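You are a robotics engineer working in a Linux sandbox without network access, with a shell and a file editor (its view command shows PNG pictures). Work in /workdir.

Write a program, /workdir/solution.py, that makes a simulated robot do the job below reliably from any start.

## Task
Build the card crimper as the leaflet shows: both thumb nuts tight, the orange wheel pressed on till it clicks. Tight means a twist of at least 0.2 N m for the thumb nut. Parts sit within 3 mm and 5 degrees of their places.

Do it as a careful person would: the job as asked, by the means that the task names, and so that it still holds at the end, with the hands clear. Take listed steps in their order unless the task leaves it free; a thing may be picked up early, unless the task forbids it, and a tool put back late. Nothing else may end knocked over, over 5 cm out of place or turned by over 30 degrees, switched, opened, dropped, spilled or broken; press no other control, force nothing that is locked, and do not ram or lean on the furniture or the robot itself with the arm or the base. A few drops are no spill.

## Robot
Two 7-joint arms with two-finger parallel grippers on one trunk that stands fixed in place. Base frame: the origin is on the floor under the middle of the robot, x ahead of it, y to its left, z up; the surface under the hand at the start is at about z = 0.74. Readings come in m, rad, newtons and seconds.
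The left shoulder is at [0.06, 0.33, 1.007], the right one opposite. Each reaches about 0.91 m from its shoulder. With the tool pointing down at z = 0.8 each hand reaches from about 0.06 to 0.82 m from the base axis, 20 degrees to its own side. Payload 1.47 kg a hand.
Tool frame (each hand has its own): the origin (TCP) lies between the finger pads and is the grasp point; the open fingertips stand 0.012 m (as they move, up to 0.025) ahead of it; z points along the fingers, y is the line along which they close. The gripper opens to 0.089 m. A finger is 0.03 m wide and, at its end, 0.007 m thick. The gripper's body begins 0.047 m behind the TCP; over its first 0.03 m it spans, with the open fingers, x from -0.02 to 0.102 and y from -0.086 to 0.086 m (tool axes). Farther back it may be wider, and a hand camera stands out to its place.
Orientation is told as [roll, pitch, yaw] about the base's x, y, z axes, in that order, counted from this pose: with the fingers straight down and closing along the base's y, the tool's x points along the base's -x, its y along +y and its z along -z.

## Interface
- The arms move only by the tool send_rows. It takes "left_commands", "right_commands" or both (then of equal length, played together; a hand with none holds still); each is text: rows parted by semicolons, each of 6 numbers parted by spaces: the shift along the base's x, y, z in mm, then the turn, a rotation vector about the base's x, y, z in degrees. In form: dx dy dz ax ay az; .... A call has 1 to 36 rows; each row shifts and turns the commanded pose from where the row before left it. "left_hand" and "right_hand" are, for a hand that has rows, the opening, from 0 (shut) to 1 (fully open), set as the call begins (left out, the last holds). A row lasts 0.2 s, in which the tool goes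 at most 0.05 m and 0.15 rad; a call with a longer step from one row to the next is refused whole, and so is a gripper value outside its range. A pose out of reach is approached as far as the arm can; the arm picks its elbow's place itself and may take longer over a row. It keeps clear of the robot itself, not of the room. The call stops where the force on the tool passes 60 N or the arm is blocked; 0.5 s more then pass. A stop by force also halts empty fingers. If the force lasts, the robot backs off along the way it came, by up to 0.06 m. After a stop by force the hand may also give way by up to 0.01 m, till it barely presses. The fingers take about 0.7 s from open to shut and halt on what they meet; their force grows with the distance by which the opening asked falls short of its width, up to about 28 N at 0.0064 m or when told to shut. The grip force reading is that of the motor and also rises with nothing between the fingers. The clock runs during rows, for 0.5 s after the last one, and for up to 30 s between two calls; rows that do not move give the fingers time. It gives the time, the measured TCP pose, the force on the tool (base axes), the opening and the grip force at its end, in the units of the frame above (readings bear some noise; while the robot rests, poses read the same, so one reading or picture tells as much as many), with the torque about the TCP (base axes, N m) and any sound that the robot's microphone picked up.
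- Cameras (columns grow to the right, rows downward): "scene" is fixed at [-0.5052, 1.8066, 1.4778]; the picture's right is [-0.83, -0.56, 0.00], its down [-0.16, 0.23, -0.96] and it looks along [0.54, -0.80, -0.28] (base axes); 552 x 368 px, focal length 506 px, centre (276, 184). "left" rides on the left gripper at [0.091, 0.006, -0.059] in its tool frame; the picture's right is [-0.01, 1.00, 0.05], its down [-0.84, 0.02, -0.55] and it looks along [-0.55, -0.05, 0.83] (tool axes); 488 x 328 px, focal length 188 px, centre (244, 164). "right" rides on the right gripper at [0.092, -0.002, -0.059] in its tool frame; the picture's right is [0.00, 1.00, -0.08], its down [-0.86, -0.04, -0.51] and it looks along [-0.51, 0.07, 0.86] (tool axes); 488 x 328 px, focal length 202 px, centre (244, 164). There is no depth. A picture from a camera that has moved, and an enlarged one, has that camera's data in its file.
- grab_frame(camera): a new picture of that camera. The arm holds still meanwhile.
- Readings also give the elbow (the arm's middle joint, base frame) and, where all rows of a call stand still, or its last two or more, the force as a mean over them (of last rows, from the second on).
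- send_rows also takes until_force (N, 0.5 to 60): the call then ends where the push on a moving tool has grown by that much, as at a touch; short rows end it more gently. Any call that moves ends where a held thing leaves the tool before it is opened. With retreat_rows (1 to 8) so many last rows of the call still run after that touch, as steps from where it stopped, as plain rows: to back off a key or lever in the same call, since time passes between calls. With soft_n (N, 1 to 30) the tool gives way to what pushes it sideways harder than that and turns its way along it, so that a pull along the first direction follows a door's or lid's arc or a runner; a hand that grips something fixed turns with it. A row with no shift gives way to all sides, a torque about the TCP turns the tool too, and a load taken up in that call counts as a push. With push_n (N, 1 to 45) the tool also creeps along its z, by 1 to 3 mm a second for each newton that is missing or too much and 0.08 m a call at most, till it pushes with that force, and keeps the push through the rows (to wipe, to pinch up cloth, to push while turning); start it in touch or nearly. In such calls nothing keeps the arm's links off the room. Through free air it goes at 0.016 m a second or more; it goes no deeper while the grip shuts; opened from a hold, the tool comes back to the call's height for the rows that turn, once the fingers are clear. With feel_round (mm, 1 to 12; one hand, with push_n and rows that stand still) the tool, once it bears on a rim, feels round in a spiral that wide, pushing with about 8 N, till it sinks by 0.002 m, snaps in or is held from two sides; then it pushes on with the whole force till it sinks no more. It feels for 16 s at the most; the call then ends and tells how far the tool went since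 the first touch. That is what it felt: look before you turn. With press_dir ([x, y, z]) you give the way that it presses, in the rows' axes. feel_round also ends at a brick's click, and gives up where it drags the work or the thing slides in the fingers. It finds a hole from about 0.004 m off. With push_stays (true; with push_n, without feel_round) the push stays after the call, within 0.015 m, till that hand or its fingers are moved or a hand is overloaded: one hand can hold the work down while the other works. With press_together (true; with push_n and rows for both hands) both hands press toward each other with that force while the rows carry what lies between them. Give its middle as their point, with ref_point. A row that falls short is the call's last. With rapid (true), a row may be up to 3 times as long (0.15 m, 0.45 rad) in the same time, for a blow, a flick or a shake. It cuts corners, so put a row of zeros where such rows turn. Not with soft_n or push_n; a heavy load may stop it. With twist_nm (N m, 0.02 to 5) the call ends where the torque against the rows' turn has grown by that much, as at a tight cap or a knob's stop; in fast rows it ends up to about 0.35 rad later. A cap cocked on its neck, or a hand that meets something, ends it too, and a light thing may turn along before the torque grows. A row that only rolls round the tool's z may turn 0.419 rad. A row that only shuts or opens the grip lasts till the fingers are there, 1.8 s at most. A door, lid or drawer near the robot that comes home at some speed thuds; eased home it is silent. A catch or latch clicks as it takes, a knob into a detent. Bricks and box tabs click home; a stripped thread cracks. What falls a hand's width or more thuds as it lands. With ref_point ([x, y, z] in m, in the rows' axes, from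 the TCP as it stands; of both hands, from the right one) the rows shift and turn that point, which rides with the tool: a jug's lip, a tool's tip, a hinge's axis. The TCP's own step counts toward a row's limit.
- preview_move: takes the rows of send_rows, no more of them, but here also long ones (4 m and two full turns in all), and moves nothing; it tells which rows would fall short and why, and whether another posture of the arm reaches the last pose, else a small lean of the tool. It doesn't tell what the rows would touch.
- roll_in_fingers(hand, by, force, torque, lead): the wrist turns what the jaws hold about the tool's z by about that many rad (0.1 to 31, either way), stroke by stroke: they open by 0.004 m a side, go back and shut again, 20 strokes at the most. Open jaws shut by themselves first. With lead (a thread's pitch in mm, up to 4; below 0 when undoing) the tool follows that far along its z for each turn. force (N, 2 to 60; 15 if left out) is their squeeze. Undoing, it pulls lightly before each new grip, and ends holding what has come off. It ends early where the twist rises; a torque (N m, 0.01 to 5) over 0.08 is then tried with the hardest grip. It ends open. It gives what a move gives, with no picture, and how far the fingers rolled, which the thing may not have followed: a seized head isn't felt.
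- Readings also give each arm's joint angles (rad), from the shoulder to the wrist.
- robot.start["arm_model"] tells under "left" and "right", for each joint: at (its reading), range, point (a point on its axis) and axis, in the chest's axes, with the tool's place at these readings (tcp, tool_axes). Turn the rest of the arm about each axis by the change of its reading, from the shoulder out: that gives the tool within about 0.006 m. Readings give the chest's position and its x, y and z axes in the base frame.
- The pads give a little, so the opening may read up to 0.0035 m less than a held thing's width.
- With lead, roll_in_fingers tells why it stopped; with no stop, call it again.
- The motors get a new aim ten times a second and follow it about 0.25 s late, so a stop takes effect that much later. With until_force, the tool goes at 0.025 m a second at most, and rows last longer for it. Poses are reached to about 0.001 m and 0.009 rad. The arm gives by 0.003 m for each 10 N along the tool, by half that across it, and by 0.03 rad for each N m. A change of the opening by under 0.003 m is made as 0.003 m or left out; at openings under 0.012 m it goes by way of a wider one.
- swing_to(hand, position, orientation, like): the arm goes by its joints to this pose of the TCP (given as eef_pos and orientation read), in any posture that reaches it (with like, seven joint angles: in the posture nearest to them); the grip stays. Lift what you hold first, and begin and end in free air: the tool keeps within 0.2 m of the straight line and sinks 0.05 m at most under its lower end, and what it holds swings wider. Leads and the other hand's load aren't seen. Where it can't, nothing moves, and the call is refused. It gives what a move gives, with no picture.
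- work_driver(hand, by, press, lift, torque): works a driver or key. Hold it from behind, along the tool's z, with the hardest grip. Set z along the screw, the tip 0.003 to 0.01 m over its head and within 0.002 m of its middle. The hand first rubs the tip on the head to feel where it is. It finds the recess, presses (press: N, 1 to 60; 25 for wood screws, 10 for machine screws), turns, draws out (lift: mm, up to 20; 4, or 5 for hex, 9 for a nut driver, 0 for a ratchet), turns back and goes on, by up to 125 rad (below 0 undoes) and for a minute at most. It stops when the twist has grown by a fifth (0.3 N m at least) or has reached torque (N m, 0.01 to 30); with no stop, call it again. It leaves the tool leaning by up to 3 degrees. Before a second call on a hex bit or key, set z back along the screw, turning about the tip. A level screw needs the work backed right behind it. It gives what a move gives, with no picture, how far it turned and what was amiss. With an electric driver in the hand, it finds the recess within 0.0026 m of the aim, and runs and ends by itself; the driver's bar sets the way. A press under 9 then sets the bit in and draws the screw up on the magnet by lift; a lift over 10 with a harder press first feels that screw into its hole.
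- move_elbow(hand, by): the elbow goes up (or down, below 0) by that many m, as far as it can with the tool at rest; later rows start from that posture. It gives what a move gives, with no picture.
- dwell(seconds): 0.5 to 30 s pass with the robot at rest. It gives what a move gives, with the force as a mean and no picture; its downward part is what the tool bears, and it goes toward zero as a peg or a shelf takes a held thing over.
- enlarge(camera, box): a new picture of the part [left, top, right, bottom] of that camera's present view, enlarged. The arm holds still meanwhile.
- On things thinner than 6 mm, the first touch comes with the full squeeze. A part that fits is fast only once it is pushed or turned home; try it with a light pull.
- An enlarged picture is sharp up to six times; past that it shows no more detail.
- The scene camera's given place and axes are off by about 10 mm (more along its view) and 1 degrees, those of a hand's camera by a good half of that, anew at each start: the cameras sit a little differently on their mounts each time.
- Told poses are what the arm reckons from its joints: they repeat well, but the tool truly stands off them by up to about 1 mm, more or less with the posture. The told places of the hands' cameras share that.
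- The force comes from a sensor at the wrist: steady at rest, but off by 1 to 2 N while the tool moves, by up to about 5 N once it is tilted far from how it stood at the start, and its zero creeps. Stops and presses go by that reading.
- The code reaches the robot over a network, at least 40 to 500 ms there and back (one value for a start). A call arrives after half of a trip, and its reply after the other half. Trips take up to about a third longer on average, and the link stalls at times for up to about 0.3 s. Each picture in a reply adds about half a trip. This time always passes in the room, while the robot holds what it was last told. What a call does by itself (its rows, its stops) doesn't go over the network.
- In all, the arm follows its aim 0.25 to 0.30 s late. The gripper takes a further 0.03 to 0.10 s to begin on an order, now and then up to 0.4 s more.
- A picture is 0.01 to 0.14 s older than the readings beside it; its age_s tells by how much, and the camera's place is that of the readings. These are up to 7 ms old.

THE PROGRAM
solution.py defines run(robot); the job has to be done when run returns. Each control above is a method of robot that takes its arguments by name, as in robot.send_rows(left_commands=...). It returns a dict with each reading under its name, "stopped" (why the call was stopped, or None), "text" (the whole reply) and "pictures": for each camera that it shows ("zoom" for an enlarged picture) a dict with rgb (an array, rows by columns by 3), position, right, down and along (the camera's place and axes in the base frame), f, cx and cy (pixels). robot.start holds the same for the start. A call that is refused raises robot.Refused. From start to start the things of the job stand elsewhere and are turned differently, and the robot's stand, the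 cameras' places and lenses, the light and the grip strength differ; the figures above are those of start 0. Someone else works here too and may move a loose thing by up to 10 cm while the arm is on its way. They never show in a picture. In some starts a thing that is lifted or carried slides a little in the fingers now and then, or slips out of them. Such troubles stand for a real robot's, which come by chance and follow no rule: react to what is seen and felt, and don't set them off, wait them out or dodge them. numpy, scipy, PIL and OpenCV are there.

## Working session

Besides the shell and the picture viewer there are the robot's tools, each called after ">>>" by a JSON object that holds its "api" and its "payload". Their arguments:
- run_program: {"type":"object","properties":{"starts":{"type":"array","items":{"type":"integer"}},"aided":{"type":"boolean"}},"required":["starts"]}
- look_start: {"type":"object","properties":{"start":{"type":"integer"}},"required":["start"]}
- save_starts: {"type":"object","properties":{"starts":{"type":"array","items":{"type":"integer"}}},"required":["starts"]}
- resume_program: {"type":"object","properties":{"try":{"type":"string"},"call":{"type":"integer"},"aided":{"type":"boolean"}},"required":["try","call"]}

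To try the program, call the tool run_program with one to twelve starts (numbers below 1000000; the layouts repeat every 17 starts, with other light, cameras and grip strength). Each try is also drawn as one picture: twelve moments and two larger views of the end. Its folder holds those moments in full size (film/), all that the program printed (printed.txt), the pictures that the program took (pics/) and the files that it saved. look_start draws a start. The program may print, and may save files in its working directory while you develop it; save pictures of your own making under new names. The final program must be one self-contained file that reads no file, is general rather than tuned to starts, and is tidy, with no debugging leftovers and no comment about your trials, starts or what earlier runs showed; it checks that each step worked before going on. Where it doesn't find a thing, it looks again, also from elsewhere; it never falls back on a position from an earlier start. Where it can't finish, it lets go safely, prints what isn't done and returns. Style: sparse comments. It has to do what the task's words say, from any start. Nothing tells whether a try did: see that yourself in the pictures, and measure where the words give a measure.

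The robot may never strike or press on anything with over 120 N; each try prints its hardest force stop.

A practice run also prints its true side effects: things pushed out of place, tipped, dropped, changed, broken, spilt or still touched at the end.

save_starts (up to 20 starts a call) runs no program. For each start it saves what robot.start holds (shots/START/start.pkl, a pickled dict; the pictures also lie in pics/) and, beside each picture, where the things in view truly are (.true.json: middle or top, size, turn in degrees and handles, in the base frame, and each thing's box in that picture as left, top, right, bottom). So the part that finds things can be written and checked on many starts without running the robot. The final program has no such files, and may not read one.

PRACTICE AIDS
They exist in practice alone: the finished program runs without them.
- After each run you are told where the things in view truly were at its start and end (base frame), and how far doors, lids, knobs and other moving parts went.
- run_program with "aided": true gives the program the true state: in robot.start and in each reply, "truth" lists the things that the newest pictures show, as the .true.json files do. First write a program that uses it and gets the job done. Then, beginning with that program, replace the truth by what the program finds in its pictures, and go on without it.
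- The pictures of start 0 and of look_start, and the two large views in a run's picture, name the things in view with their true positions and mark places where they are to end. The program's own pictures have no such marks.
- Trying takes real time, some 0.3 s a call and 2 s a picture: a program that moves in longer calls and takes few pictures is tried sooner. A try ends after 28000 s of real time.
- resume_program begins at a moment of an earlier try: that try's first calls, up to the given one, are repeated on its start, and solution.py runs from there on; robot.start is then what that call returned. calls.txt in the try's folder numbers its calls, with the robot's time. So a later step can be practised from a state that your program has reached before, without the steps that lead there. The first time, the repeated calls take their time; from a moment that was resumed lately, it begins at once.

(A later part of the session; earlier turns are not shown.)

```bash
cd /workdir && cat src/h_build.py
```

```text
# ---------------------------------------------------------------- fetching and fitting

class Plan:
    """Where a hand takes a part and where it lets go of it, with the openings of the fingers there."""

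    def __init__(self, arm, thing, grasp, pick, put):
        self.arm, self.thing, self.grasp = arm, thing, grasp
        (self.start, self.gap), (self.end, self.release) = pick, put


class Builder(Bench):
    def first_free(self, arm, thing, hold, width, poses, margin=0.8):
        """The handiest of a part's poses at which there is room for this hold on it, and the opening there."""
        obstacles = self.obstacles(thing) + self.fence(thing) + (self.cloths if margin > 1 else [])
        for pose in sorted(poses, key=lambda pose: arm.strain(pose @ hold)):
            gap = self.opening(arm, pose @ hold, width, obstacles, (thing.shape, pose), margin)
            if gap:
                return pose, gap
        return None

    def plan(self, thing, goals, arms, steepest, rolls=(0,), pinches=None):
        """The best way to take a part to one of these poses in one grasp, or None."""
        starts = [thing.pose @ twin for twin in SYMMETRIES[thing.kind]]
        nearer, choices = self.nearer_arm(thing.middle), []
        for grasp in grasps_at(pinches or PINCHES[thing.kind], self.scale, rolls):
            picks, puts = leans(starts, grasp.tool), leans(goals, grasp.hold)
            if picks.min() < 46 and puts.min() < steepest:
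                cost = grasp.cost + picks.min() + 0.9 * puts.min() + 15 * self.misses.count((thing.kind, grasp.name))
                ends = [list(itertools.compress(starts, picks < 46)), list(itertools.compress(goals, puts < steepest))]
                choices += [(cost + 30 * (margin < 1) + 20 * (arm is not nearer), arm, grasp, margin, ends)
                            for arm in arms for margin in (2.5, 0.8)]
        for cost, arm, grasp, margin, (picks, puts) in sorted(choices, key=lambda choice: choice[0]):
            pick = self.first_free(arm, thing, grasp.tool, grasp.width, picks, margin)
            put = pick and self.first_free(arm, thing, grasp.hold, grasp.width, puts)
            if put:
                print('  plan', thing.kind, arm.side, grasp.name, 'cost', cost, 'lean', lean(pick[0] @ grasp.tool), lean(put[0] @ grasp.hold), 'gaps', pick[1] - grasp.width, put[1] - grasp.width)
                return Plan(arm, thing, grasp, pick, put)
        return None

    def lying(self, thing, rests, near):
        """Poses of a part just over free spots of the table."""
        room = Shape([lathe([(thing.shape.radius + 15, z) for z in (1, 8)])], step=5.0)
        spots = [shift(x, self.origin[1] + y, self.table) for x in (400, 460, 600) for y in (0, -220, 220, -310, 310)]
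        spots = [spot for spot in spots if clearance([(room, spot)], self.obstacles(thing) + self.cloths) > 5]
        spots.sort(key=lambda spot: norm(spot[:3, 3] - near))
        rests = [rest @ shift(*-thing.shape.middle) for rest in rests]
        rests = [shift(z=6 - apply(rest, thing.shape.corners)[:, 2].min()) @ rest for rest in rests]
        return [spot @ turn(yaw * Z) @ rest for spot in spots[:4] for yaw in range(0, 360, 30) for rest in rests]

    def pick(self, plan):
        arm, thing, grasp = plan.arm, plan.thing, plan.grasp
        self.misses.append((thing.kind, grasp.name))
        self.robot.tag = 'pick'
        self.travel(arm, plan.start @ grasp.tool @ shift(z=-45), gap=plan.gap)
        seen = refine([arm.look(corners([thing]), 3)], thing, self.obstacles(thing), (4, 4, 0, 0, 0, 5), (3, 2, 1))
        print('  pick', seen.score, between(thing.pose, seen.pose))
        if seen.score < 0.4:
            raise Lost(f'the {thing.kind} is not where it was')
        tool = seen.pose @ inv(thing.pose) @ plan.start @ grasp.tool
        thing.pose = seen.pose
        arm.move(tool @ shift(z=-30))
        arm.send(glide(arm.aim, tool, 4, eased=True), rest=1, until_force=11)
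        if norm(between(arm.pose, tool)) < 3 and not arm.grip(grasp.width - 12) and abs(arm.gap - grasp.width) < 3.5:
            self.take_away(thing)
            arm.load, arm.width, thing.pose = thing, grasp.width, inv(grasp.hold)
            if self.lift(arm, 20):
                return
            self.let_go(arm, plan.gap)
            raise Failed(f'the {thing.kind} is stuck')
        print('  miss', between(arm.pose, tool), arm.gap, grasp.width)
        arm.grip(plan.gap)
        arm.move(arm.aim @ shift(z=-35))
        raise Failed(f'the {thing.kind} was not gripped')

    def let_go(self, arm, gap):
        arm.relax()
        thing, arm.load = arm.load, None
        thing.pose = arm.pose @ thing.pose
        self.loose.append(thing)
        arm.grip(gap)
        arm.move(arm.aim @ shift(z=-40), 12, rest=2)

    def lift(self, arm, height):
        """Lifts the part, unless the crimper hangs on it. Tells whether it came."""
        start = arm.aim
        stuck = arm.send(glide(start, shift(z=height) @ start, 5), until_force=14) or arm.read('contact_force')[2] < -11
        if stuck:
            arm.move(start, 5)
        return not stuck

    def lower(self, arm, goal, slow=()):
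        """Lowers the hand till it touches, slowly near the given heights over the goal. Tells what was left."""
        heights = [arm.pose[2, 3] - goal[2, 3]]
        while heights[-1] > -4:
            heights.append(heights[-1] - np.clip(min(abs(heights[-1] - h) for h in (0, *slow)) / 4, 1.2, 4))
        stopped = arm.send([shift(z=h) @ goal for h in heights[1:]], until_force=11)
        print('  lowered', arm.pose[2, 3] - goal[2, 3], bool(stopped))
        return arm.pose[2, 3] - goal[2, 3]

    def work_in(self, arm, goal, depth, slack):
        """Lowers the part, feeling round wherever it bears on a rim. Tells what was left."""
        stops = []
        while len(stops) < 3 or stops[-3] - stops[-1] > 1:
            if stops:
                arm.feel_round()
            stops.append(self.lower(arm, goal, (depth, abs(depth - 14 * self.scale), min(depth, 16 * self.scale))))
            if stops[-1] < slack:
                break
        return stops[-1]

    def lower_to_table(self, arm, gap):
        self.lower(arm, shift(z=self.table - arm.bottom(arm.aim)) @ arm.aim)
        self.let_go(arm, gap)

    def set_down(self, arm, end, gap):
        self.travel(arm, shift(z=18) @ end @ inv(arm.load.pose), rest=3)
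        self.sight_load(arm)
        self.lower_to_table(arm, gap)

    def make_handy(self, thing):
        """Sets a part down so that it is easier to take: nearer, and more upright."""
        near = self.base[:3, 3] - 250 * Y if thing.kind == 'wheel' else thing.middle
        for rests in TIPPED:
            plan = self.plan(thing, self.lying(thing, rests, near), self.arms, 66, (0, -10, 10, -22, 22))
            if plan:
                self.pick(plan)
                self.set_down(plan.arm, plan.end, plan.release)
                self.misses.pop()
                return
        self.draw_out(thing)

    def draw_out(self, thing):
        """Draws a roller by its axle out of a corner in which the fingers do not get round it."""
        goals = [shift(z=15) @ thing.pose @ twin for twin in SYMMETRIES[thing.kind]]
        plan = 'roller' in thing.kind and self.plan(thing, goals, self.arms, 46, pinches=AXLE_PINCHES)
        if not plan:
            raise Failed(f'no way to take hold of the {thing.kind}')
        ways = [shift(*40 * a * np.cross(thing.pose[:3, 0], Z)) for a in SIDES]
        way = max(ways, key=lambda way: clearance([(thing.shape, way @ thing.pose)], self.obstacles(thing)))
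        self.pick(plan)
        plan.arm.move(way @ plan.arm.aim, 6)
        self.lower_to_table(plan.arm, plan.gap)

    def put_aside(self, arm):
        as_held = turn(rotvec(DOWN @ arm.load.pose))
        poses = self.lying(arm.load, TIPPED[0] if as_held[2, 2] > 0.7 else [as_held], arm.aim[:3, 3])
        put = self.first_free(arm, arm.load, inv(arm.load.pose), arm.width + 2, [shift(z=8) @ pose for pose in poses])
        if put is None:
            raise Failed(f'no room to put down the {arm.load.kind}')
        self.set_down(arm, *put)

    def sight_load(self, arm):
        """Measures how the part sits in the fingers."""
        self.robot.tag = 'held'
        load = arm.load
        view = arm.look(corners([(load.shape, arm.pose @ shift(z=z) @ load.pose) for z in (-3, 8)]), 3)
        pad = shift(z=tip(arm.width) - 8)

        def scene(x):
            return [(view, load.shape, inv(arm.mount) @ nudged(pad, x) @ inv(pad) @ load.pose, view.fingers())]

        fits = [fit_edges(scene, (4, 0.7, 5, 1.5, 8, 1.5), (14, 10, 7, 5, 3, 2, 2), np.r_[-sunk * arm.pose[2, :3], 0, pitch, 0])
                for sunk in (0, 4, 8, 13, -4) for pitch in (0, 9, -9)]
        x = max(fits, key=lambda x: mean_support(scene(x)) - 0.004 * norm(x))
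        print('  held', mean_support(scene(x)), x)
        if mean_support(scene(x)) < 0.4:
            return False
        pose = nudged(pad, x) @ inv(pad) @ load.pose
        axis = AXES.get(load.kind, 0 * Z)
        load.pose = pose @ turn(-axis * (rotvec(inv(load.pose) @ pose) @ axis))
        return True

    def sight_base(self, arm, hidden_by=()):
        """Corrects the base's pose from one picture; if it is not there, looks for it. Tells whether it was there."""
        self.robot.tag = 'hover'
        view = arm.look(corners(self.crimper()))
        screens = [(shape, inv(view.pose) @ pose, 1.0) for shape, pose in hidden_by]
        fits = [self.track_base(view, (*wide, 10, 7, 7, 5, 3, 2), screens=screens) for wide in ((), (24, 18, 14, 14))]
        base, quality = max(fits, key=lambda fit: fit[1])
        print('  base', quality, between(self.base, base)[[0, 1, 5]])
        if quality > 0.42:
            self.base = base
        else:
            self.find_base(self.other(arm) if arm.load else arm)
        return quality > 0.42

    def line_up(self, arm, place, height):
        """Holds the part this far short of its place, going by the pictures. Tells the tool's pose for the place."""
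        for _ in range(5):
            self.travel(arm, self.base @ place @ shift(z=height) @ inv(arm.load.pose), rest=3)
            if not self.sight_load(arm):
                break
            if self.sight_base(arm, arm.bodies(arm.pose)[-1:]):
                if norm(between(arm.aim, self.base @ place @ shift(z=height) @ inv(arm.load.pose))) < 4:
                    return self.base @ place @ inv(arm.load.pose)
        raise Failed(f'the {arm.load.kind} could not be lined up')

    def insert(self, plan, place, depth):
        arm = plan.arm
        for _ in range(3):
            goal = self.line_up(arm, place, depth + 14)
            arm.move(shift(z=depth + 5) @ goal, 5, rest=1)
            slack = 4.5 if plan.thing.kind == 'nut' else 1.5
            left = self.work_in(arm, goal, depth, slack)
            if left < slack + 1 or not self.lift(arm, depth + 14 - left):
                return self.let_go(arm, plan.release)
        raise Failed(f'the {plan.thing.kind} does not go in')

    def locate(self, arm, thing, place, depth):
        """Finds a part at or over its place in a picture. Tells by how much it is off: sideways, along, and in tilt."""
        for yaw in (None, 40, 130):
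            goal = self.base @ place
            if yaw:
                self.travel(arm, arm.vantage(goal[:3, 3], yaw * arm.sign, 200, self.table + 175), gap=OPEN)
            if not self.sight_base(arm, [(thing.shape, goal)]):
                continue
            goal = self.base @ place
            poses = [goal @ shift(z=z) @ turn(spin * Z) for z in np.arange(0, min(depth, 30) + 4, 4)
                     for spin in ((0, 8, 16, 24) if thing.kind in ('nut', 'wheel') else (0,))]
            self.robot.tag = 'check'
            view = arm.look(corners((thing.shape, pose) for pose in poses), 3)
            fits = [refine([view], Thing(thing.kind, thing.shape, pose), self.crimper(), (1.5, 1.5, 2, 3, 3, 3), (3, 2, 1)) for pose in poses]
            seen = max(fits, key=lambda fit: fit.score - 0.003 * norm(fit.pose[:3, 3] - goal[:3, 3]))
            off = inv(goal) @ seen.pose
            x, y, z = apply(off, thing.shape.middle) - thing.shape.middle
            axis = AXES.get(thing.kind, Z)
            print('  located', seen.score, np.array([x, y, z]), angle(off[:3, :3] @ axis, axis))
            if seen.score > 0.42:
                thing.pose, thing.score = seen.pose, seen.score
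                return np.hypot(x, y), z, angle(off[:3, :3] @ axis, axis)
        raise Lost(f'the {thing.kind} is not at its place')

    def seated(self, arm, thing, place, depth):
        sideways, along, tilt = self.locate(arm, thing, place, depth)
        return sideways < 2.5 and along < 2.5 and tilt < 4.5

    def bring(self, thing, place, depth):
        """One go at taking a part to its place. Tells whether it is there."""
        self.inspect(thing)
        sideways = thing.kind == 'wheel'
        goals = [self.base @ place @ twin for twin in SYMMETRIES[thing.kind]]
        plan = self.plan(thing, goals, [self.right], 66) if sideways else self.plan(thing, goals, self.arms, 30)
        if plan is None:
            self.make_handy(thing)
            return False
        self.pick(plan)
        thing.pose = thing.pose @ inv(plan.end) @ self.base @ place
        try:
            (self.press_on if sideways else self.insert)(plan, place, depth)
        except Lost as trouble:
            print('LOST', trouble, thing.middle)
            if norm((thing.middle - self.base[:3, 3])[:2]) > 110:
                raise
            plan.arm.move(plan.arm.aim @ shift(z=-40), rest=2)
            self.loose.append(thing)
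        return self.seated(plan.arm, thing, place, depth)

    def fit_part(self, kind, place, depth):
        last, self.misses, self.phantoms = None, [], []
        for attempt in range(10):
            if last is not None or not self.stock(kind):
                self.search(kind, last)
            if not self.stock(kind):
                raise Failed(f'the {kind} was not found')
            things = sorted(self.stock(kind), key=lambda thing: angle(thing.pose[:3, 2], Z) + thing.middle[0] / 10)
            thing, last = things[attempt // 3 % len(things)], None
            print('STEP', kind, attempt, 'call', self.robot.n)
            try:
                if self.bring(thing, place, depth):
                    self.loose.remove(thing)
                    return thing
            except Failed as trouble:
                print('TROUBLE', repr(trouble))
                if isinstance(trouble, Lost):
                    last, self.loose = thing.middle, [other for other in self.loose if other is not thing]
                self.free_hands()
        raise Failed(f'the {kind} could not be fitted')

    def free_hands(self):
        for arm in self.arms:
            with suppress(Failed):
                if arm.load:
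                    self.put_aside(arm)
            with suppress(Failed):
                if arm.load:
                    self.lower_to_table(arm, arm.width + 10)

    def corner_hold(self, nut):
        """A hand and its pose with shut fingers on a corner of the base, clear of the other one as it turns this nut."""
        swept = [(Shape([lathe([(50, -25), (125, 45), (125, 100), (85, 330)])], step=8.0), shift(*nut + 24 * Z))]
        choices = []
        for arm, bearing, slant, spin in itertools.product(self.arms, (90, 115, 65, 140), (20, 28, 36, 44), (0, 45, -45, 90, -90)):
            tool = turn(bearing * arm.sign * Z) @ turn(slant * Y) @ turn((180 + spin) * Z) @ DOWN
            tips = corners(gripper(tool, 0)[1:])
            lowest = tips[tips[:, 2] < tips[:, 2].min() + 0.5].mean(0)
            for corner in apply(self.base, box(69, 64, [12]) * self.scale):
                cost = slant + abs(bearing - 95) / 5 - norm(corner - nut) / 4 + 15 * (arm is self.busy)
                hold = shift(*corner - lowest) @ tool
                choices.append((cost + 30 * sum(norm(between(hold, miss)) < 30 for miss in self.bad_holds), arm, hold))
        for _, arm, tool in sorted(choices, key=lambda choice: choice[0]):
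            hand, obstacles = gripper(tool, 0), self.obstacles()
            if (self.within_bounds(gripper(shift(z=-6) @ tool, 0)) and clearance(hand, swept) > 5
                    and clearance(hand[:1], obstacles + self.cloths) > 10
                    and all(clearance(gripper(shift(z=z) @ tool, 0), obstacles) > 3.5 for z in range(4, 110, 4))
                    and arm.can_follow([self.raised(arm, tool), tool])):
                return arm, tool
        raise Failed('no room to hold the crimper down')

    def nut_grip(self, arm, pose):
        grasp = Grasp(PINCHES['nut'][0], self.scale, 1, 0, 0, 5)
        return min((pose @ twin @ grasp.tool for twin in SYMMETRIES['nut']), key=arm.strain)

    def screw(self, pose, undo=False):
        """Rolls a nut down while the other hand keeps the crimper from turning along. Tells whether it got tight."""
        helper, hold = self.corner_hold(pose[:3, 3])
        arm = self.other(helper)
        tool = self.nut_grip(arm, pose)
        self.travel(helper, shift(z=125) @ hold, rest=3, gap=0)
        if self.lower(helper, hold) > 4:
            self.bad_holds.append(hold)
            raise Failed('the crimper could not be held down')
        helper.send(glide(helper.aim, shift(z=helper.pose[2, 3] - hold[2, 3] - 5) @ hold, 1.5), rest=2)
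        print('  holding', helper.side, lean(hold), norm((hold - tool)[:2, 3]), helper.read('contact_force'), between(hold, helper.pose))
        self.together = True
        try:
            self.travel(arm, tool @ shift(z=-30), gap=NUT_GAP)
            arm.send(glide(arm.aim, tool, 4, eased=True), rest=2, until_force=11)
            if undo:
                arm.roll(-6, -THREAD, 2 * TWIST)
            for _ in range(3):
                arm.unwind(shift(z=arm.pose[2, 3] - tool[2, 3]) @ tool)
                if arm.roll(31, THREAD, TWIST):
                    return True
            return False
        finally:
            print('  held down', helper.read('contact_force'), between(hold, helper.pose))
            self.together = False
            arm.move(arm.aim @ shift(z=-30), 12)
            self.park(arm)

    def tighten(self, nut, place):
        """Screws a nut that sits on its rod down onto the top bar."""
        tight = False
        for _ in range(5):
            self.travel(self.busy, self.nut_grip(self.busy, self.base @ place @ shift(z=45)), gap=NUT_GAP)
            _, height, _ = self.locate(self.busy, nut, place, 8)
            if tight and height < 1.6:
                return
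            tight = self.screw(self.base @ place @ shift(z=max(height, 0)), undo=tight)
        raise Failed('a nut did not get tight')

    def turn_crimper(self, yaw):
        """Turns the crimper round on the spot, with the open fingers as a spanner on its top bar."""
        for _ in range(7):
            rest = wrap(yaw - heading(self.base[:3, 0]))
            print('  turn', rest)
            if abs(rest) < 7:
                return
            bar = next(thing for thing in self.crimper() if thing.kind == 'top bar')
            play = np.degrees(np.arccos(2 * bar.shape.high[1] / np.hypot(OPEN, 30)) - np.arctan(30 / OPEN))
            stroke = rest / np.ceil(abs(rest) / 70)
            stages = [(0, play - 12), (0, play - 6)] + [(a, play) for a in np.linspace(0, stroke, int(abs(stroke) / 3) + 2)]
            for arm, twin in itertools.product((self.busy, self.other(self.busy)), HALF_TURN):
                way = [self.base @ turn(a * Z) @ inv(self.base) @ bar.pose @ turn(np.sign(rest) * b * Z) @ twin
                       @ shift(z=tip(OPEN) + 1.5) @ DOWN for a, b in stages + [(stroke, play - 7)]]
                if arm.can_follow([self.raised(arm, way[0])] + way):
                    break
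            self.travel(arm, way[0] @ shift(z=-35), gap=OPEN)
            if not arm.send(glide(arm.aim, way[0], 4, eased=True), rest=1, until_force=11):
                arm.send(way[1:-1], rest=1)
                self.base = self.base @ turn(between(way[2], arm.pose)[5] * Z)
                arm.send(glide(arm.aim, way[-1], 4))
            arm.move(arm.aim @ shift(z=-50), rest=2)
            self.sight_base(arm)
        raise Failed('the crimper could not be turned')

    def back_up(self, arm):
        """Sets a hand's fingertips against the far cheek, at the height of the drive roller."""
        touch = self.base @ shift(-63 * self.scale, 0, 38 * self.scale) @ turn(-20 * Y) @ DOWN @ shift(15.5, 0, -tip(34))
        self.travel(arm, shift(*-22 * self.base[:3, 0]) @ touch, gap=34)
        arm.send(glide(arm.aim, shift(*-1.5 * self.base[:3, 0]) @ touch, 3, eased=True), rest=1, until_force=11)

    def press_home(self, arm, goal):
        """Presses along the rollers, harder and harder, and lets up again. Tells whether it clicked."""
        outward = self.base[:3, 0]
        for beyond in range(6, 40, 3):
            if arm.heard_click() or arm.read('contact_force') @ outward > 50:
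                break
            arm.send(glide(arm.aim, shift(*-beyond * outward) @ goal, 1.5))
        arm.send(glide(arm.aim, shift(*-2 * outward) @ goal, 4))
        return arm.heard_click()

    def press_on(self, plan, place, depth):
        """Slides the wheel onto the stub and presses it, while the other hand backs the crimper."""
        arm, other = plan.arm, self.other(plan.arm)
        self.line_up(arm, place, depth + 14)
        self.together = True
        try:
            self.back_up(other)
            for _ in range(3):
                goal = self.line_up(arm, place, depth + 8)
                outward, arm.heard = self.base[:3, 0], ''
                arm.move(shift(*(depth + 4) * outward) @ goal, 5, rest=1)
                arm.send(glide(arm.aim, shift(*-3 * outward) @ goal, 1.4), rest=1, until_force=11)
                print('  push', between(goal, arm.pose)[:3] @ self.base[:3, :3], arm.read('contact_force'), arm.heard)
                if arm.heard_click() or between(goal, arm.pose)[:3] @ outward < depth - 9:
                    self.clicked = self.press_home(arm, goal)
                    print('  pressed', self.clicked)
                    if self.clicked:
                        return self.let_go(arm, plan.release)
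                arm.move(shift(*(depth + 8) * outward) @ goal, 4)
            raise Failed('the wheel does not go on')
        finally:
            self.together = False
            other.move(shift(*-25 * self.base[:3, 0]) @ other.aim, 10)
            self.park(other)

    def prepare(self):
        for action in (self.measure_up, self.draw_base_near, self.measure_finely, self.survey):
            persist(action)

    def next_step(self):
        kind, place, depth = STEPS[len(self.built)]
        place, depth = shift(*place[:3, 3] * (self.scale - 1)) @ place, depth * self.scale
        if kind == 'nut':
            persist(self.tighten, self.fit_part(kind, shift(z=6) @ place, depth - 6), place)
        elif kind == 'wheel':
            persist(self.turn_crimper, -80)
            self.fit_part(kind, place, depth)
        else:
            self.fit_part(kind, place, depth)
        self.built.append((kind, place))

    def stand_back(self):
        self.free_hands()
        for arm in sorted(self.arms, key=lambda arm: -arm.aim[2, 3]):
            with suppress(Failed):
                persist(self.park, arm)
```

```bash
cd /workdir && cat src/g_bench.py src/f_grasp.py
```

```text
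# ---------------------------------------------------------------- the workbench

CRUISE = 145.0


class Bench:
    """What is known of the table and the things on it, and how the hands get about."""

    def __init__(self, robot):
        self.robot = robot
        readings = dict(robot.start)
        self.left, self.right = self.arms = Arm(robot, 'left', readings), Arm(robot, 'right', readings)
        self.table, self.scale, self.shapes = 740.0, 1.0, None
        self.base = self.origin = self.busy = None
        self.built, self.loose, self.clutter, self.cloths = [], [], [], []
        self.misses, self.phantoms, self.bad_holds, self.finger_views = [], [], [], {}
        self.together = self.clicked = False

    def other(self, arm):
        return self.left if arm is self.right else self.right

    def stock(self, kind):
        return [thing for thing in self.loose if thing.kind == kind]

    def take_away(self, thing):
        self.loose.remove(thing)
        if 'roller' in thing.kind and abs(thing.pose[2, 3] - self.table - 30 * self.scale) < 4:
            self.clutter.append(Thing('cradles', self.shapes['cradles'], frame(thing.pose[:3, 3], Z, np.cross(Z, thing.pose[:3, 0]))))

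    def crimper(self):
        return [Thing(kind, self.shapes[kind], self.base @ place) for kind, place in [('base', np.eye(4))] + self.built]

    def obstacles(self, but=None):
        return [thing for thing in self.crimper() + self.loose + self.clutter if thing is not but]

    def fence(self, part):
        """The leaflet with a margin in front, as wide as this part leaves room for."""
        for ahead in range(24, 0, -1):
            fence = [(thing.shape, thing.pose @ shift(-ahead)) for thing in self.clutter if thing.kind == 'leaflet']
            if clearance([part], fence) > -0.5:
                return fence
        return []

    def within_bounds(self, bodies):
        """Above the table, and short of the trunk and of the walls."""
        x, y, z = (corners(bodies) - (0, 0, self.table)).T
        sideways = (abs(y) < 480) | (abs(y - self.origin[1]) < 590)
        return np.all((z > 0.8) & sideways & (x > 150))

    def raised(self, arm, pose, load=(), height=CRUISE):
        """The nearest reachable pose at which the hand and its load are above everything."""
        lift = max(0.0, self.table + height - corners(arm.bodies(pose) + list(load))[:, 2].min())
        for back in (0, 8, 16, 30, 50, -20, -50):
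            high = shift(*lift * Z - back * arm.outward(pose[:3, 3])) @ pose
            if arm.posture(high) is not None:
                return high
        return None

    def rise(self, arm):
        high = self.raised(arm, arm.aim)
        if high is None:
            high = shift(z=max(0.0, self.table + 170 - arm.aim[2, 3])) @ arm.aim
        if high[2, 3] > arm.aim[2, 3] + 3:
            arm.move(high)

    def swing(self, arm, goal, splits=2):
        """Swings the hand to the goal; in halves, where it would sag into things or the robot finds no way."""
        joints = arm.posture(goal)
        if joints is None:
            raise Failed(f"out of the {arm.side} arm's reach")
        half = arm.chain((arm.joints + joints) / 2)[0]
        sag = self.table + CRUISE - arm.bottom(half)
        half = self.raised(arm, half, height=CRUISE + 12)
        if not splits or half is None:
            return arm.swing(goal, joints)
        with suppress(Refused):
            if sag < 8:
                return arm.swing(goal, joints)
        print('  split', sag)
        for pose in (half, goal):
            self.swing(arm, pose, splits - 1)

    def park(self, arm):
        if not arm.parked:
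            self.rise(arm)
            middle = 0 if self.origin is None else self.origin[1] / 2
            self.swing(arm, upright_tool((310, middle + 380 * arm.sign, self.table + 270), 180))
            arm.parked = True

    def travel(self, arm, goal, rest=2, gap=None):
        """Takes the hand to the goal, over the top of things; the other hand makes way, unless it is helping."""
        joints, over = arm.posture(goal), self.raised(arm, goal)
        if joints is None or over is None:
            raise Failed(f"out of the {arm.side} arm's reach")
        if not self.together:
            self.park(self.other(arm))
        self.busy, arm.parked = arm, False
        if abs(joints - arm.joints).max() > 0.3 or norm(between(arm.aim, goal)[:2]) > 15:
            self.rise(arm)
            self.swing(arm, over)
        arm.move(goal, rest=rest, gap=gap)

    def look_at(self, arm, target, yaw, distance, points, slant=28.0):
        self.travel(arm, arm.vantage(target, yaw * arm.sign, distance, self.table + 175, slant), gap=OPEN)
        return arm.look(points)

    def overview(self, arm, attempt=0):
        x, y = ((440, 90), (500, -20), (330, 60))[attempt % 3]
        self.travel(arm, upright_tool((x, y * arm.sign, self.table + 300), 5 * arm.sign), gap=OPEN)
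        return arm.look(apply(arm.pose @ arm.mount, [Z]), 1)

    def base_views(self, arm, yaws):
        bounds = apply(self.base, np.vstack([box(95, 95, (0, 10)), box(65, 65, (0, 130))]))
        return [self.look_at(arm, self.base[:3, 3] + 30 * Z, yaw, distance, bounds) for yaw, distance in yaws]

    def measure_up(self):
        """Finds the base, and with it the table's height, the kit's scale and the cameras' mounts."""
        for arm in self.arms:
            self.park(arm)
        for arm in self.arms:
            self.robot.tag = 'finger'
            self.travel(arm, shift(350, 60 * arm.sign, self.table + 170) @ turn(20 * arm.sign * Z) @ turn(22 * Y) @ DOWN, 4, 36)
            self.finger_views[arm] = arm.look(apply(arm.pose, box(22, 38, (-20, 38))))
            arm.mount = mount_from_fingers(self.finger_views[arm])
            for attempt in range(5):
                self.robot.tag = 'over'
                if attempt or self.base is None:
                    self.base = spot_base(self.overview(arm, attempt), self.table)
                if self.base is not None:
                    self.robot.tag = 'base'
                    views = self.base_views(arm, ((0, 400), (50, 230), (120, 240)))
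                    fits = [calibrate(views, self.finger_views[arm], self.base @ turn(yaw * Z), self.scale) for yaw in range(0, 360, 90)]
                    base, scale, mount, quality = max(fits, key=lambda fit: sum(fit[3]))
                    print('calib', base[:3, 3], heading(base[:3, 0]), scale * 100, np.array(quality), between(arm.told_mount, mount))
                    if min(quality) > 0.45:
                        break
            else:
                raise Failed('the base was not found')
            self.base, self.table, self.scale, arm.mount = base, base[2, 3], scale, mount
        self.shapes, self.origin = kit_shapes(self.scale), self.base[:3, 3].copy()

    def measure_finely(self):
        """Measures again where the work is done, and makes the arms agree on where the base is."""
        self.robot.tag = 'rich'
        fits = {}
        for arm in sorted(self.arms, key=lambda arm: arm is not self.busy):
            views = self.base_views(arm, ((130, 240), (110, 460), (50, 230), (-30, 460), (-60, 240)))
            base, scale, mount, quality = calibrate(views, self.finger_views[arm], self.base, self.scale)
            print('calib', base[:3, 3], heading(base[:3, 0]), scale * 100, np.array(quality), between(arm.told_mount, mount))
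            if min(quality) > 0.45:
                fits[arm], arm.mount, self.base = np.r_[base[:3, 3], scale], mount, base
        if fits:
            mean = np.mean(list(fits.values()), axis=0)
            self.base[:3, 3], self.table, self.scale, self.shapes = mean[:3], mean[2], mean[3], kit_shapes(mean[3])
            for arm, fit in fits.items():
                arm.offset = shift(*(mean - fit)[:3])
                arm.aim = arm.offset @ arm.aim

    def crimper_items(self, view, base, screens=()):
        camera = inv(view.pose)
        parts = [(self.shapes[kind], camera @ base @ place, -0.03) for kind, place in [('base', np.eye(4))] + self.built]
        return [(view, *part[:2], view.fingers() + list(screens) + [p for p in parts if p is not part]) for part in parts]

    def track_base(self, view, reaches=(10, 7, 5, 3, 2), start=None, screens=()):
        """The base's pose near where it was thought to be, and how well the pictures bear it out."""
        start = self.base if start is None else start
        start = shift(z=self.table - start[2, 3]) @ start

        def scene(x):
            return self.crimper_items(view, nudged(start, x), screens)

        x = fit_edges(scene, [10, 10, 1.0 * (lean(view.tool) > 50), 0, 0, 8], reaches)
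        return nudged(start, x), mean_support(scene(x))

    def find_base(self, arm):
        """Finds the base again after it has moved."""
        whole = Shape([apply(inv(self.base) @ pose, piece.points) for shape, pose in self.crimper() for piece in shape.pieces], step=8.0)
        for attempt in range(4):
            bounds = self.base[:3, 3] + box(130 + 40 * attempt, 130 + 40 * attempt, (0, 60))
            view = self.look_at(arm, self.base[:3, 3] + 30 * Z, 40 + 40 * attempt, 300 + 50 * attempt, bounds)
            poses = [shift(z=self.table) @ turn(yaw * Z) for yaw in range(0, 360, 6)]
            poses = guesses([view], 'base', whole, poses, self.base[:3, 3], 60 + 50 * attempt, 12)
            fits = [self.track_base(view, (20, 14, 10, 7, 5, 3, 2), pose @ twin) for pose in [self.base] + poses for twin in HALF_TURN]
            base, quality = max(fits, key=lambda fit: fit[1])
            print('find_base', base[:3, 3], heading(base[:3, 0]), np.array([f[1] for f in fits[:8]]), quality)
            if quality > 0.48:
                self.base = base
                return
        raise Failed('the base was not found')

    def opening(self, arm, tool, width, obstacles, part, margin=0.8):
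        """The widest of some openings with which the hand gets to this pose untouched, or None."""
        shut = gripper(tool, width)
        if not self.within_bounds(shut) or arm.posture(tool) is None or clearance(shut, obstacles) < margin:
            return None
        for gap in np.minimum(width + np.array([20, 12, 6]), OPEN):
            ways = [gripper(tool @ shift(z=-back), gap) for back in (0, 15, 35)]
            if all(clearance(way[:1], obstacles + [part]) > 3 + margin and clearance(way[1:], obstacles) > margin
                   and clearance(way[1:], [part]) > 0.8 for way in ways):
                ends = [self.raised(arm, tool @ shift(z=-45)), self.raised(arm, tool, [part])]
                return gap if arm.can_follow([ends[0], tool @ shift(z=-45), tool, shift(z=25) @ tool, ends[1]]) else None
        return None

    def draw_base_near(self):
        """Pulls the base out from between the boards by one of its pins, to where both hands reach it."""
        for _ in range(5):
            way = self.base[0, 3] - np.clip(self.origin[0] - 200, 380, 460)
            if way < 25:
                return
            arm, pin, tool, gap = self.tow_hold(way)
            self.robot.tag = 'drag'
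            self.travel(arm, tool @ shift(z=-45), gap=gap)
            base, quality = self.track_base(arm.look(corners(self.crimper())))
            print('tow', arm.side, pin, lean(tool), gap, way, between(self.base, base), quality)
            if quality > 0.4:
                tool, self.base = shift(*apply(base, pin) - apply(self.base, pin)) @ tool, base
                arm.move(tool @ shift(z=-16))
                if not arm.send(glide(arm.aim, tool, 5), rest=1, until_force=10):
                    arm.grip(0)
                    arm.send(glide(arm.aim, shift(-way) @ arm.aim, 10, eased=True), rest=1)
                    print('  gap', arm.gap)
                    self.base = towed(base, pin, tool[0, 3] - arm.pose[0, 3])
                    arm.grip(gap)
                arm.move(arm.aim @ shift(z=-30))
            print('  predicted', self.base[:3, 3], heading(self.base[:3, 0]))
            self.find_base(arm)
        raise Failed('the base could not be drawn near')

    def tow_hold(self, way):
        choices = []
        for pin, arm in itertools.product(np.array(PINS) * self.scale, self.arms):
            slant = angle((self.base[:3, :3] @ pin) * [1, 1, 0], -X)
            pinch = apply(self.base, pin) / self.scale, X, 5.7, (10, 8, 6), slant + 3 * (arm is not self.busy)
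            choices += [(grasp.cost + lean(grasp.tool), arm, pin, grasp) for grasp in grasps_at([pinch], self.scale)
                        if lean(grasp.tool) < 25]
        for _, arm, pin, grasp in sorted(choices, key=lambda choice: choice[0]):
            gap = self.opening(arm, grasp.tool, grasp.width, [], self.crimper()[0])
            end = shift(-way) @ grasp.tool
            if gap and arm.can_follow([grasp.tool, end]) and clearance(
                    gripper(end, gap), [(self.shapes['base'], towed(self.base, pin, way))]) > 0.8:
                return arm, pin, grasp.tool, gap
        raise Failed('no way to take hold of the base')

    def nearer_arm(self, point):
        return min(self.arms, key=lambda arm: norm(point - arm.points[0]) - 40 * (arm is self.busy))

    def needed(self, kind):
        return 2 if kind == 'board' else sum(step[0] == kind for step in STEPS[len(self.built):])

    def spot(self, views, kind, middle, reach, effort, others, count, known=(), level=0):
        """Parts of a kind that the pictures show lying within reach of the middle."""
        shape = self.shapes[kind]
        poses = rest_poses(kind, shape, self.table + level, self.scale, effort)
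        poses = guesses(views, kind, shape, poses, middle, reach, 20 * count + 10)
        poses = [pose for pose in poses if sum(norm(apply(pose, shape.middle) - place) < 25 for place in self.phantoms) < 2]
        found = detect(views, kind, shape, list(known) + poses, others, count + 1)
        print('   spot', kind, effort, *[f'{t.score:.2f} {t.middle.round().astype(int)} T{angle(t.pose[:3, 2], Z):.0f} h{corners([t])[:, 2].min() - self.table:.1f};' for t in found if t.score > 0.3])
        return [thing for thing in found if thing.score > SURE and corners([thing])[:, 2].min() > self.table - 8][:count]

    def views_round(self, middle):
        arm, views = self.nearer_arm(middle), []
        middle = np.r_[middle[:2], self.table + 20]
        self.robot.tag = 'survey'
        for yaw in (100, 25, -55):
            self.travel(arm, arm.vantage(middle, yaw * arm.sign, 490, self.table + 200, 24), gap=OPEN)
            level = shift(*middle) @ turn(heading(arm.aim[:3, 0]) * Z)
            views += [arm.look(apply(level, box((-70 * a, 220 * a), 200, 0))) for a in SIDES]
        return views

    def take_stock(self, views, middle, wanted=None):
        """Notes what lies round a point, with more effort for a wanted kind."""
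        near = [thing for thing in self.loose if norm(thing.middle[:2] - middle[:2]) < 200]
        again = [refine(views, thing, self.obstacles(thing)) for thing in near if thing.kind != wanted]
        self.loose = [thing for thing in self.loose if thing not in near] + [thing for thing in again if thing.score > SURE]
        for kind in RESTS:
            for effort in range(3 if kind == wanted else 1):
                missing = self.needed(kind) - sum(thing.score > 0.6 for thing in self.stock(kind))
                if missing > 0:
                    self.loose += self.spot(views, kind, middle, 100 if kind == 'board' else 240, effort, self.obstacles(),
                                            1 if kind == 'board' else missing)
            for thing in sorted(self.stock(kind), key=lambda thing: -thing.score)[self.needed(kind):]:
                self.loose.remove(thing)

    def survey(self):
        places = self.stock_places()
        pictures = [self.views_round(place) for place in places]
        self.clutter = spot_leaflet(sum(pictures, []), self.origin)
        for place in places:
            views = pictures.pop(0)
            self.take_stock(views, place)
            self.cloths += spot_towel(views, place, self.table)

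    def stock_places(self):
        return [self.origin + (55 - 10 * arm.sign, 255 * arm.sign, 0)
                for arm in sorted(self.arms, key=lambda arm: arm is not self.busy)]

    def search(self, kind, last=None):
        """Looks for a part where it was last, then all over the table and on top of the crimper."""
        base = self.base[:3, 3]
        places = self.stock_places() + [base, self.origin + 100 * X] + [base + 280 * a * Y for a in SIDES]
        for place in ([] if last is None else [last]) + places:
            views = self.views_round(place)
            self.take_stock(views, place, kind)
            for level in range(20, 100, 19):
                if len(self.stock(kind)) < self.needed(kind) and norm((place - base)[:2]) < 120:
                    self.loose += self.spot(views, kind, base, 80, 2, self.obstacles(), 1, level=level)
            if len(self.stock(kind)) == self.needed(kind):
                return

    def inspect(self, thing):
        """Corrects a part's pose from two close pictures."""
        arm = self.nearer_arm(thing.middle)
        self.robot.tag = 'inspect'
        bounds = thing.middle + box(*[thing.shape.radius * 0.7 + 8] * 3)
        views = [self.look_at(arm, thing.middle, yaw, 220, bounds) for yaw in (30, 125)]
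        for effort in range(3):
            found = self.spot(views, thing.kind, thing.middle, 18, effort, self.obstacles(thing), 1, [thing.pose])
            if found and (found[0].score > 0.6 or effort == 2):
                thing.pose, thing.score = found[0].pose, found[0].score
                return
        self.phantoms.append(thing.middle)
        raise Lost(f'the {thing.kind} is not where it was')


# ---------------------------------------------------------------- grasps

ANY_PITCH = [a + b for a in (0, 90, 180, -90) for b in (0, 8, -8, 16, -16, 22, -22, 28, -28, 36, -36)]
# Middle, closing axis, width, how far the fingertips may reach past the middle, and the cost of choosing it.
PINCHES = {
    'cheek': [((0, 0, 68), Y, 64, (12, 5, 1), 0), ((0, 0, 68), X, 16, (12, 5), 25),
              ((0, 0, 42), Y, 64, (5, 1), 30), ((0, 0, 20), X, 16, (12,), 40)],
    'drive roller': [((0, 0, 0), Y, 27, (10, 6, 3), 0)],
    'red roller': [((0, 0, 0), Y, 27, (10, 6, 3), 0)],
    'block': [((0, 0, 15), X, 22.5, (6, 3, 0), 0), ((0, 0, 15), Y, 19.8, (6, 3, 0), 10)],
    'feed table': [((x, 0, 37.4), Y, 31.8, (10, 5), abs(x)) for x in (0, 14, -14)]
                  + [((30 * a, 9 * b, 11), X, 18, (5, 2), 20) for a in SIDES for b in SIDES],
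    'top bar': [((x, 0, 4), Y, 46, (3, 1, -1), abs(x)) for x in (0, 14, -14, 30, -30)],
    'nut': [((0, 0, 11.5), Y, 27.5, (6, 3, 0.5, -1.5), 0)],
    'wheel': [((0, 0, 15), Y, 41.6, (6, 3, 0), 0)],
}
AXLE_PINCHES = [((64 * a, 0, 0), Y, 11.9, (6, 4, 2.5), 0) for a in SIDES]
HALF_TURN = [np.eye(4), turn(180 * Z)]
ROLLS = [turn(a * X) for a in range(-32, 33, 8)]
SYMMETRIES = {
    'cheek': HALF_TURN, 'block': HALF_TURN, 'feed table': HALF_TURN, 'top bar': [np.eye(4)],
    'drive roller': ROLLS, 'red roller': [a @ b for a in HALF_TURN for b in ROLLS],
    'nut': [turn(a * Z) for a in range(0, 360, 15)], 'wheel': [turn(a * Z) for a in range(0, 360, 15)],
}
TIPPED = [[np.eye(4)]] + [[turn(tilt * axis) for axis in (X, -X, Y, -Y)] for tilt in (12, 90, 102)]
THREAD, TWIST, NUT_GAP = 1.0, 0.3, 42.0


class Grasp:
    """The tool's pose in a part's frame as it closes, and once the part has squared up to the pads."""

    def __init__(self, pinch, scale, side, pitch, roll, bite):
        middle, axis, width, bites, cost = pinch
        self.width, self.name = width * scale, (middle, width, pitch, roll, bite)
        self.cost = cost + 2 * abs(roll) + 4 * (bites[0] - bite)
        square = frame(np.array(middle) * scale, -Z, side * axis) @ turn(pitch * Y)
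        self.tool, self.hold = (square @ turn(a * X) @ shift(z=bite * scale - tip(self.width)) for a in (roll, 0))


def grasps_at(pinches, scale, rolls=(0,)):
    return [Grasp(pinch, scale, *choice) for pinch in pinches
            for choice in itertools.product(SIDES, ANY_PITCH, rolls, pinch[3])]


def lean(tool):
    return angle(tool[:3, 2], -Z)


def leans(poses, tool):
    return np.degrees(np.arccos(np.clip(-np.array(poses)[:, 2, :3] @ tool[:3, 2], -1, 1)))


def towed(base, pin, way):
    """Where the base ends when this pin is pulled toward the robot: it swivels a little, like a trailer."""
    goal = apply(base, pin) - way * X
    for _ in range(10):
        x, y, _ = base[:3, :3] @ pin
        base = base @ turn(np.degrees(way / 10 * y / (x * x + y * y + 80 ** 2)) * Z)
    return shift(*goal - apply(base, pin)) @ base
```

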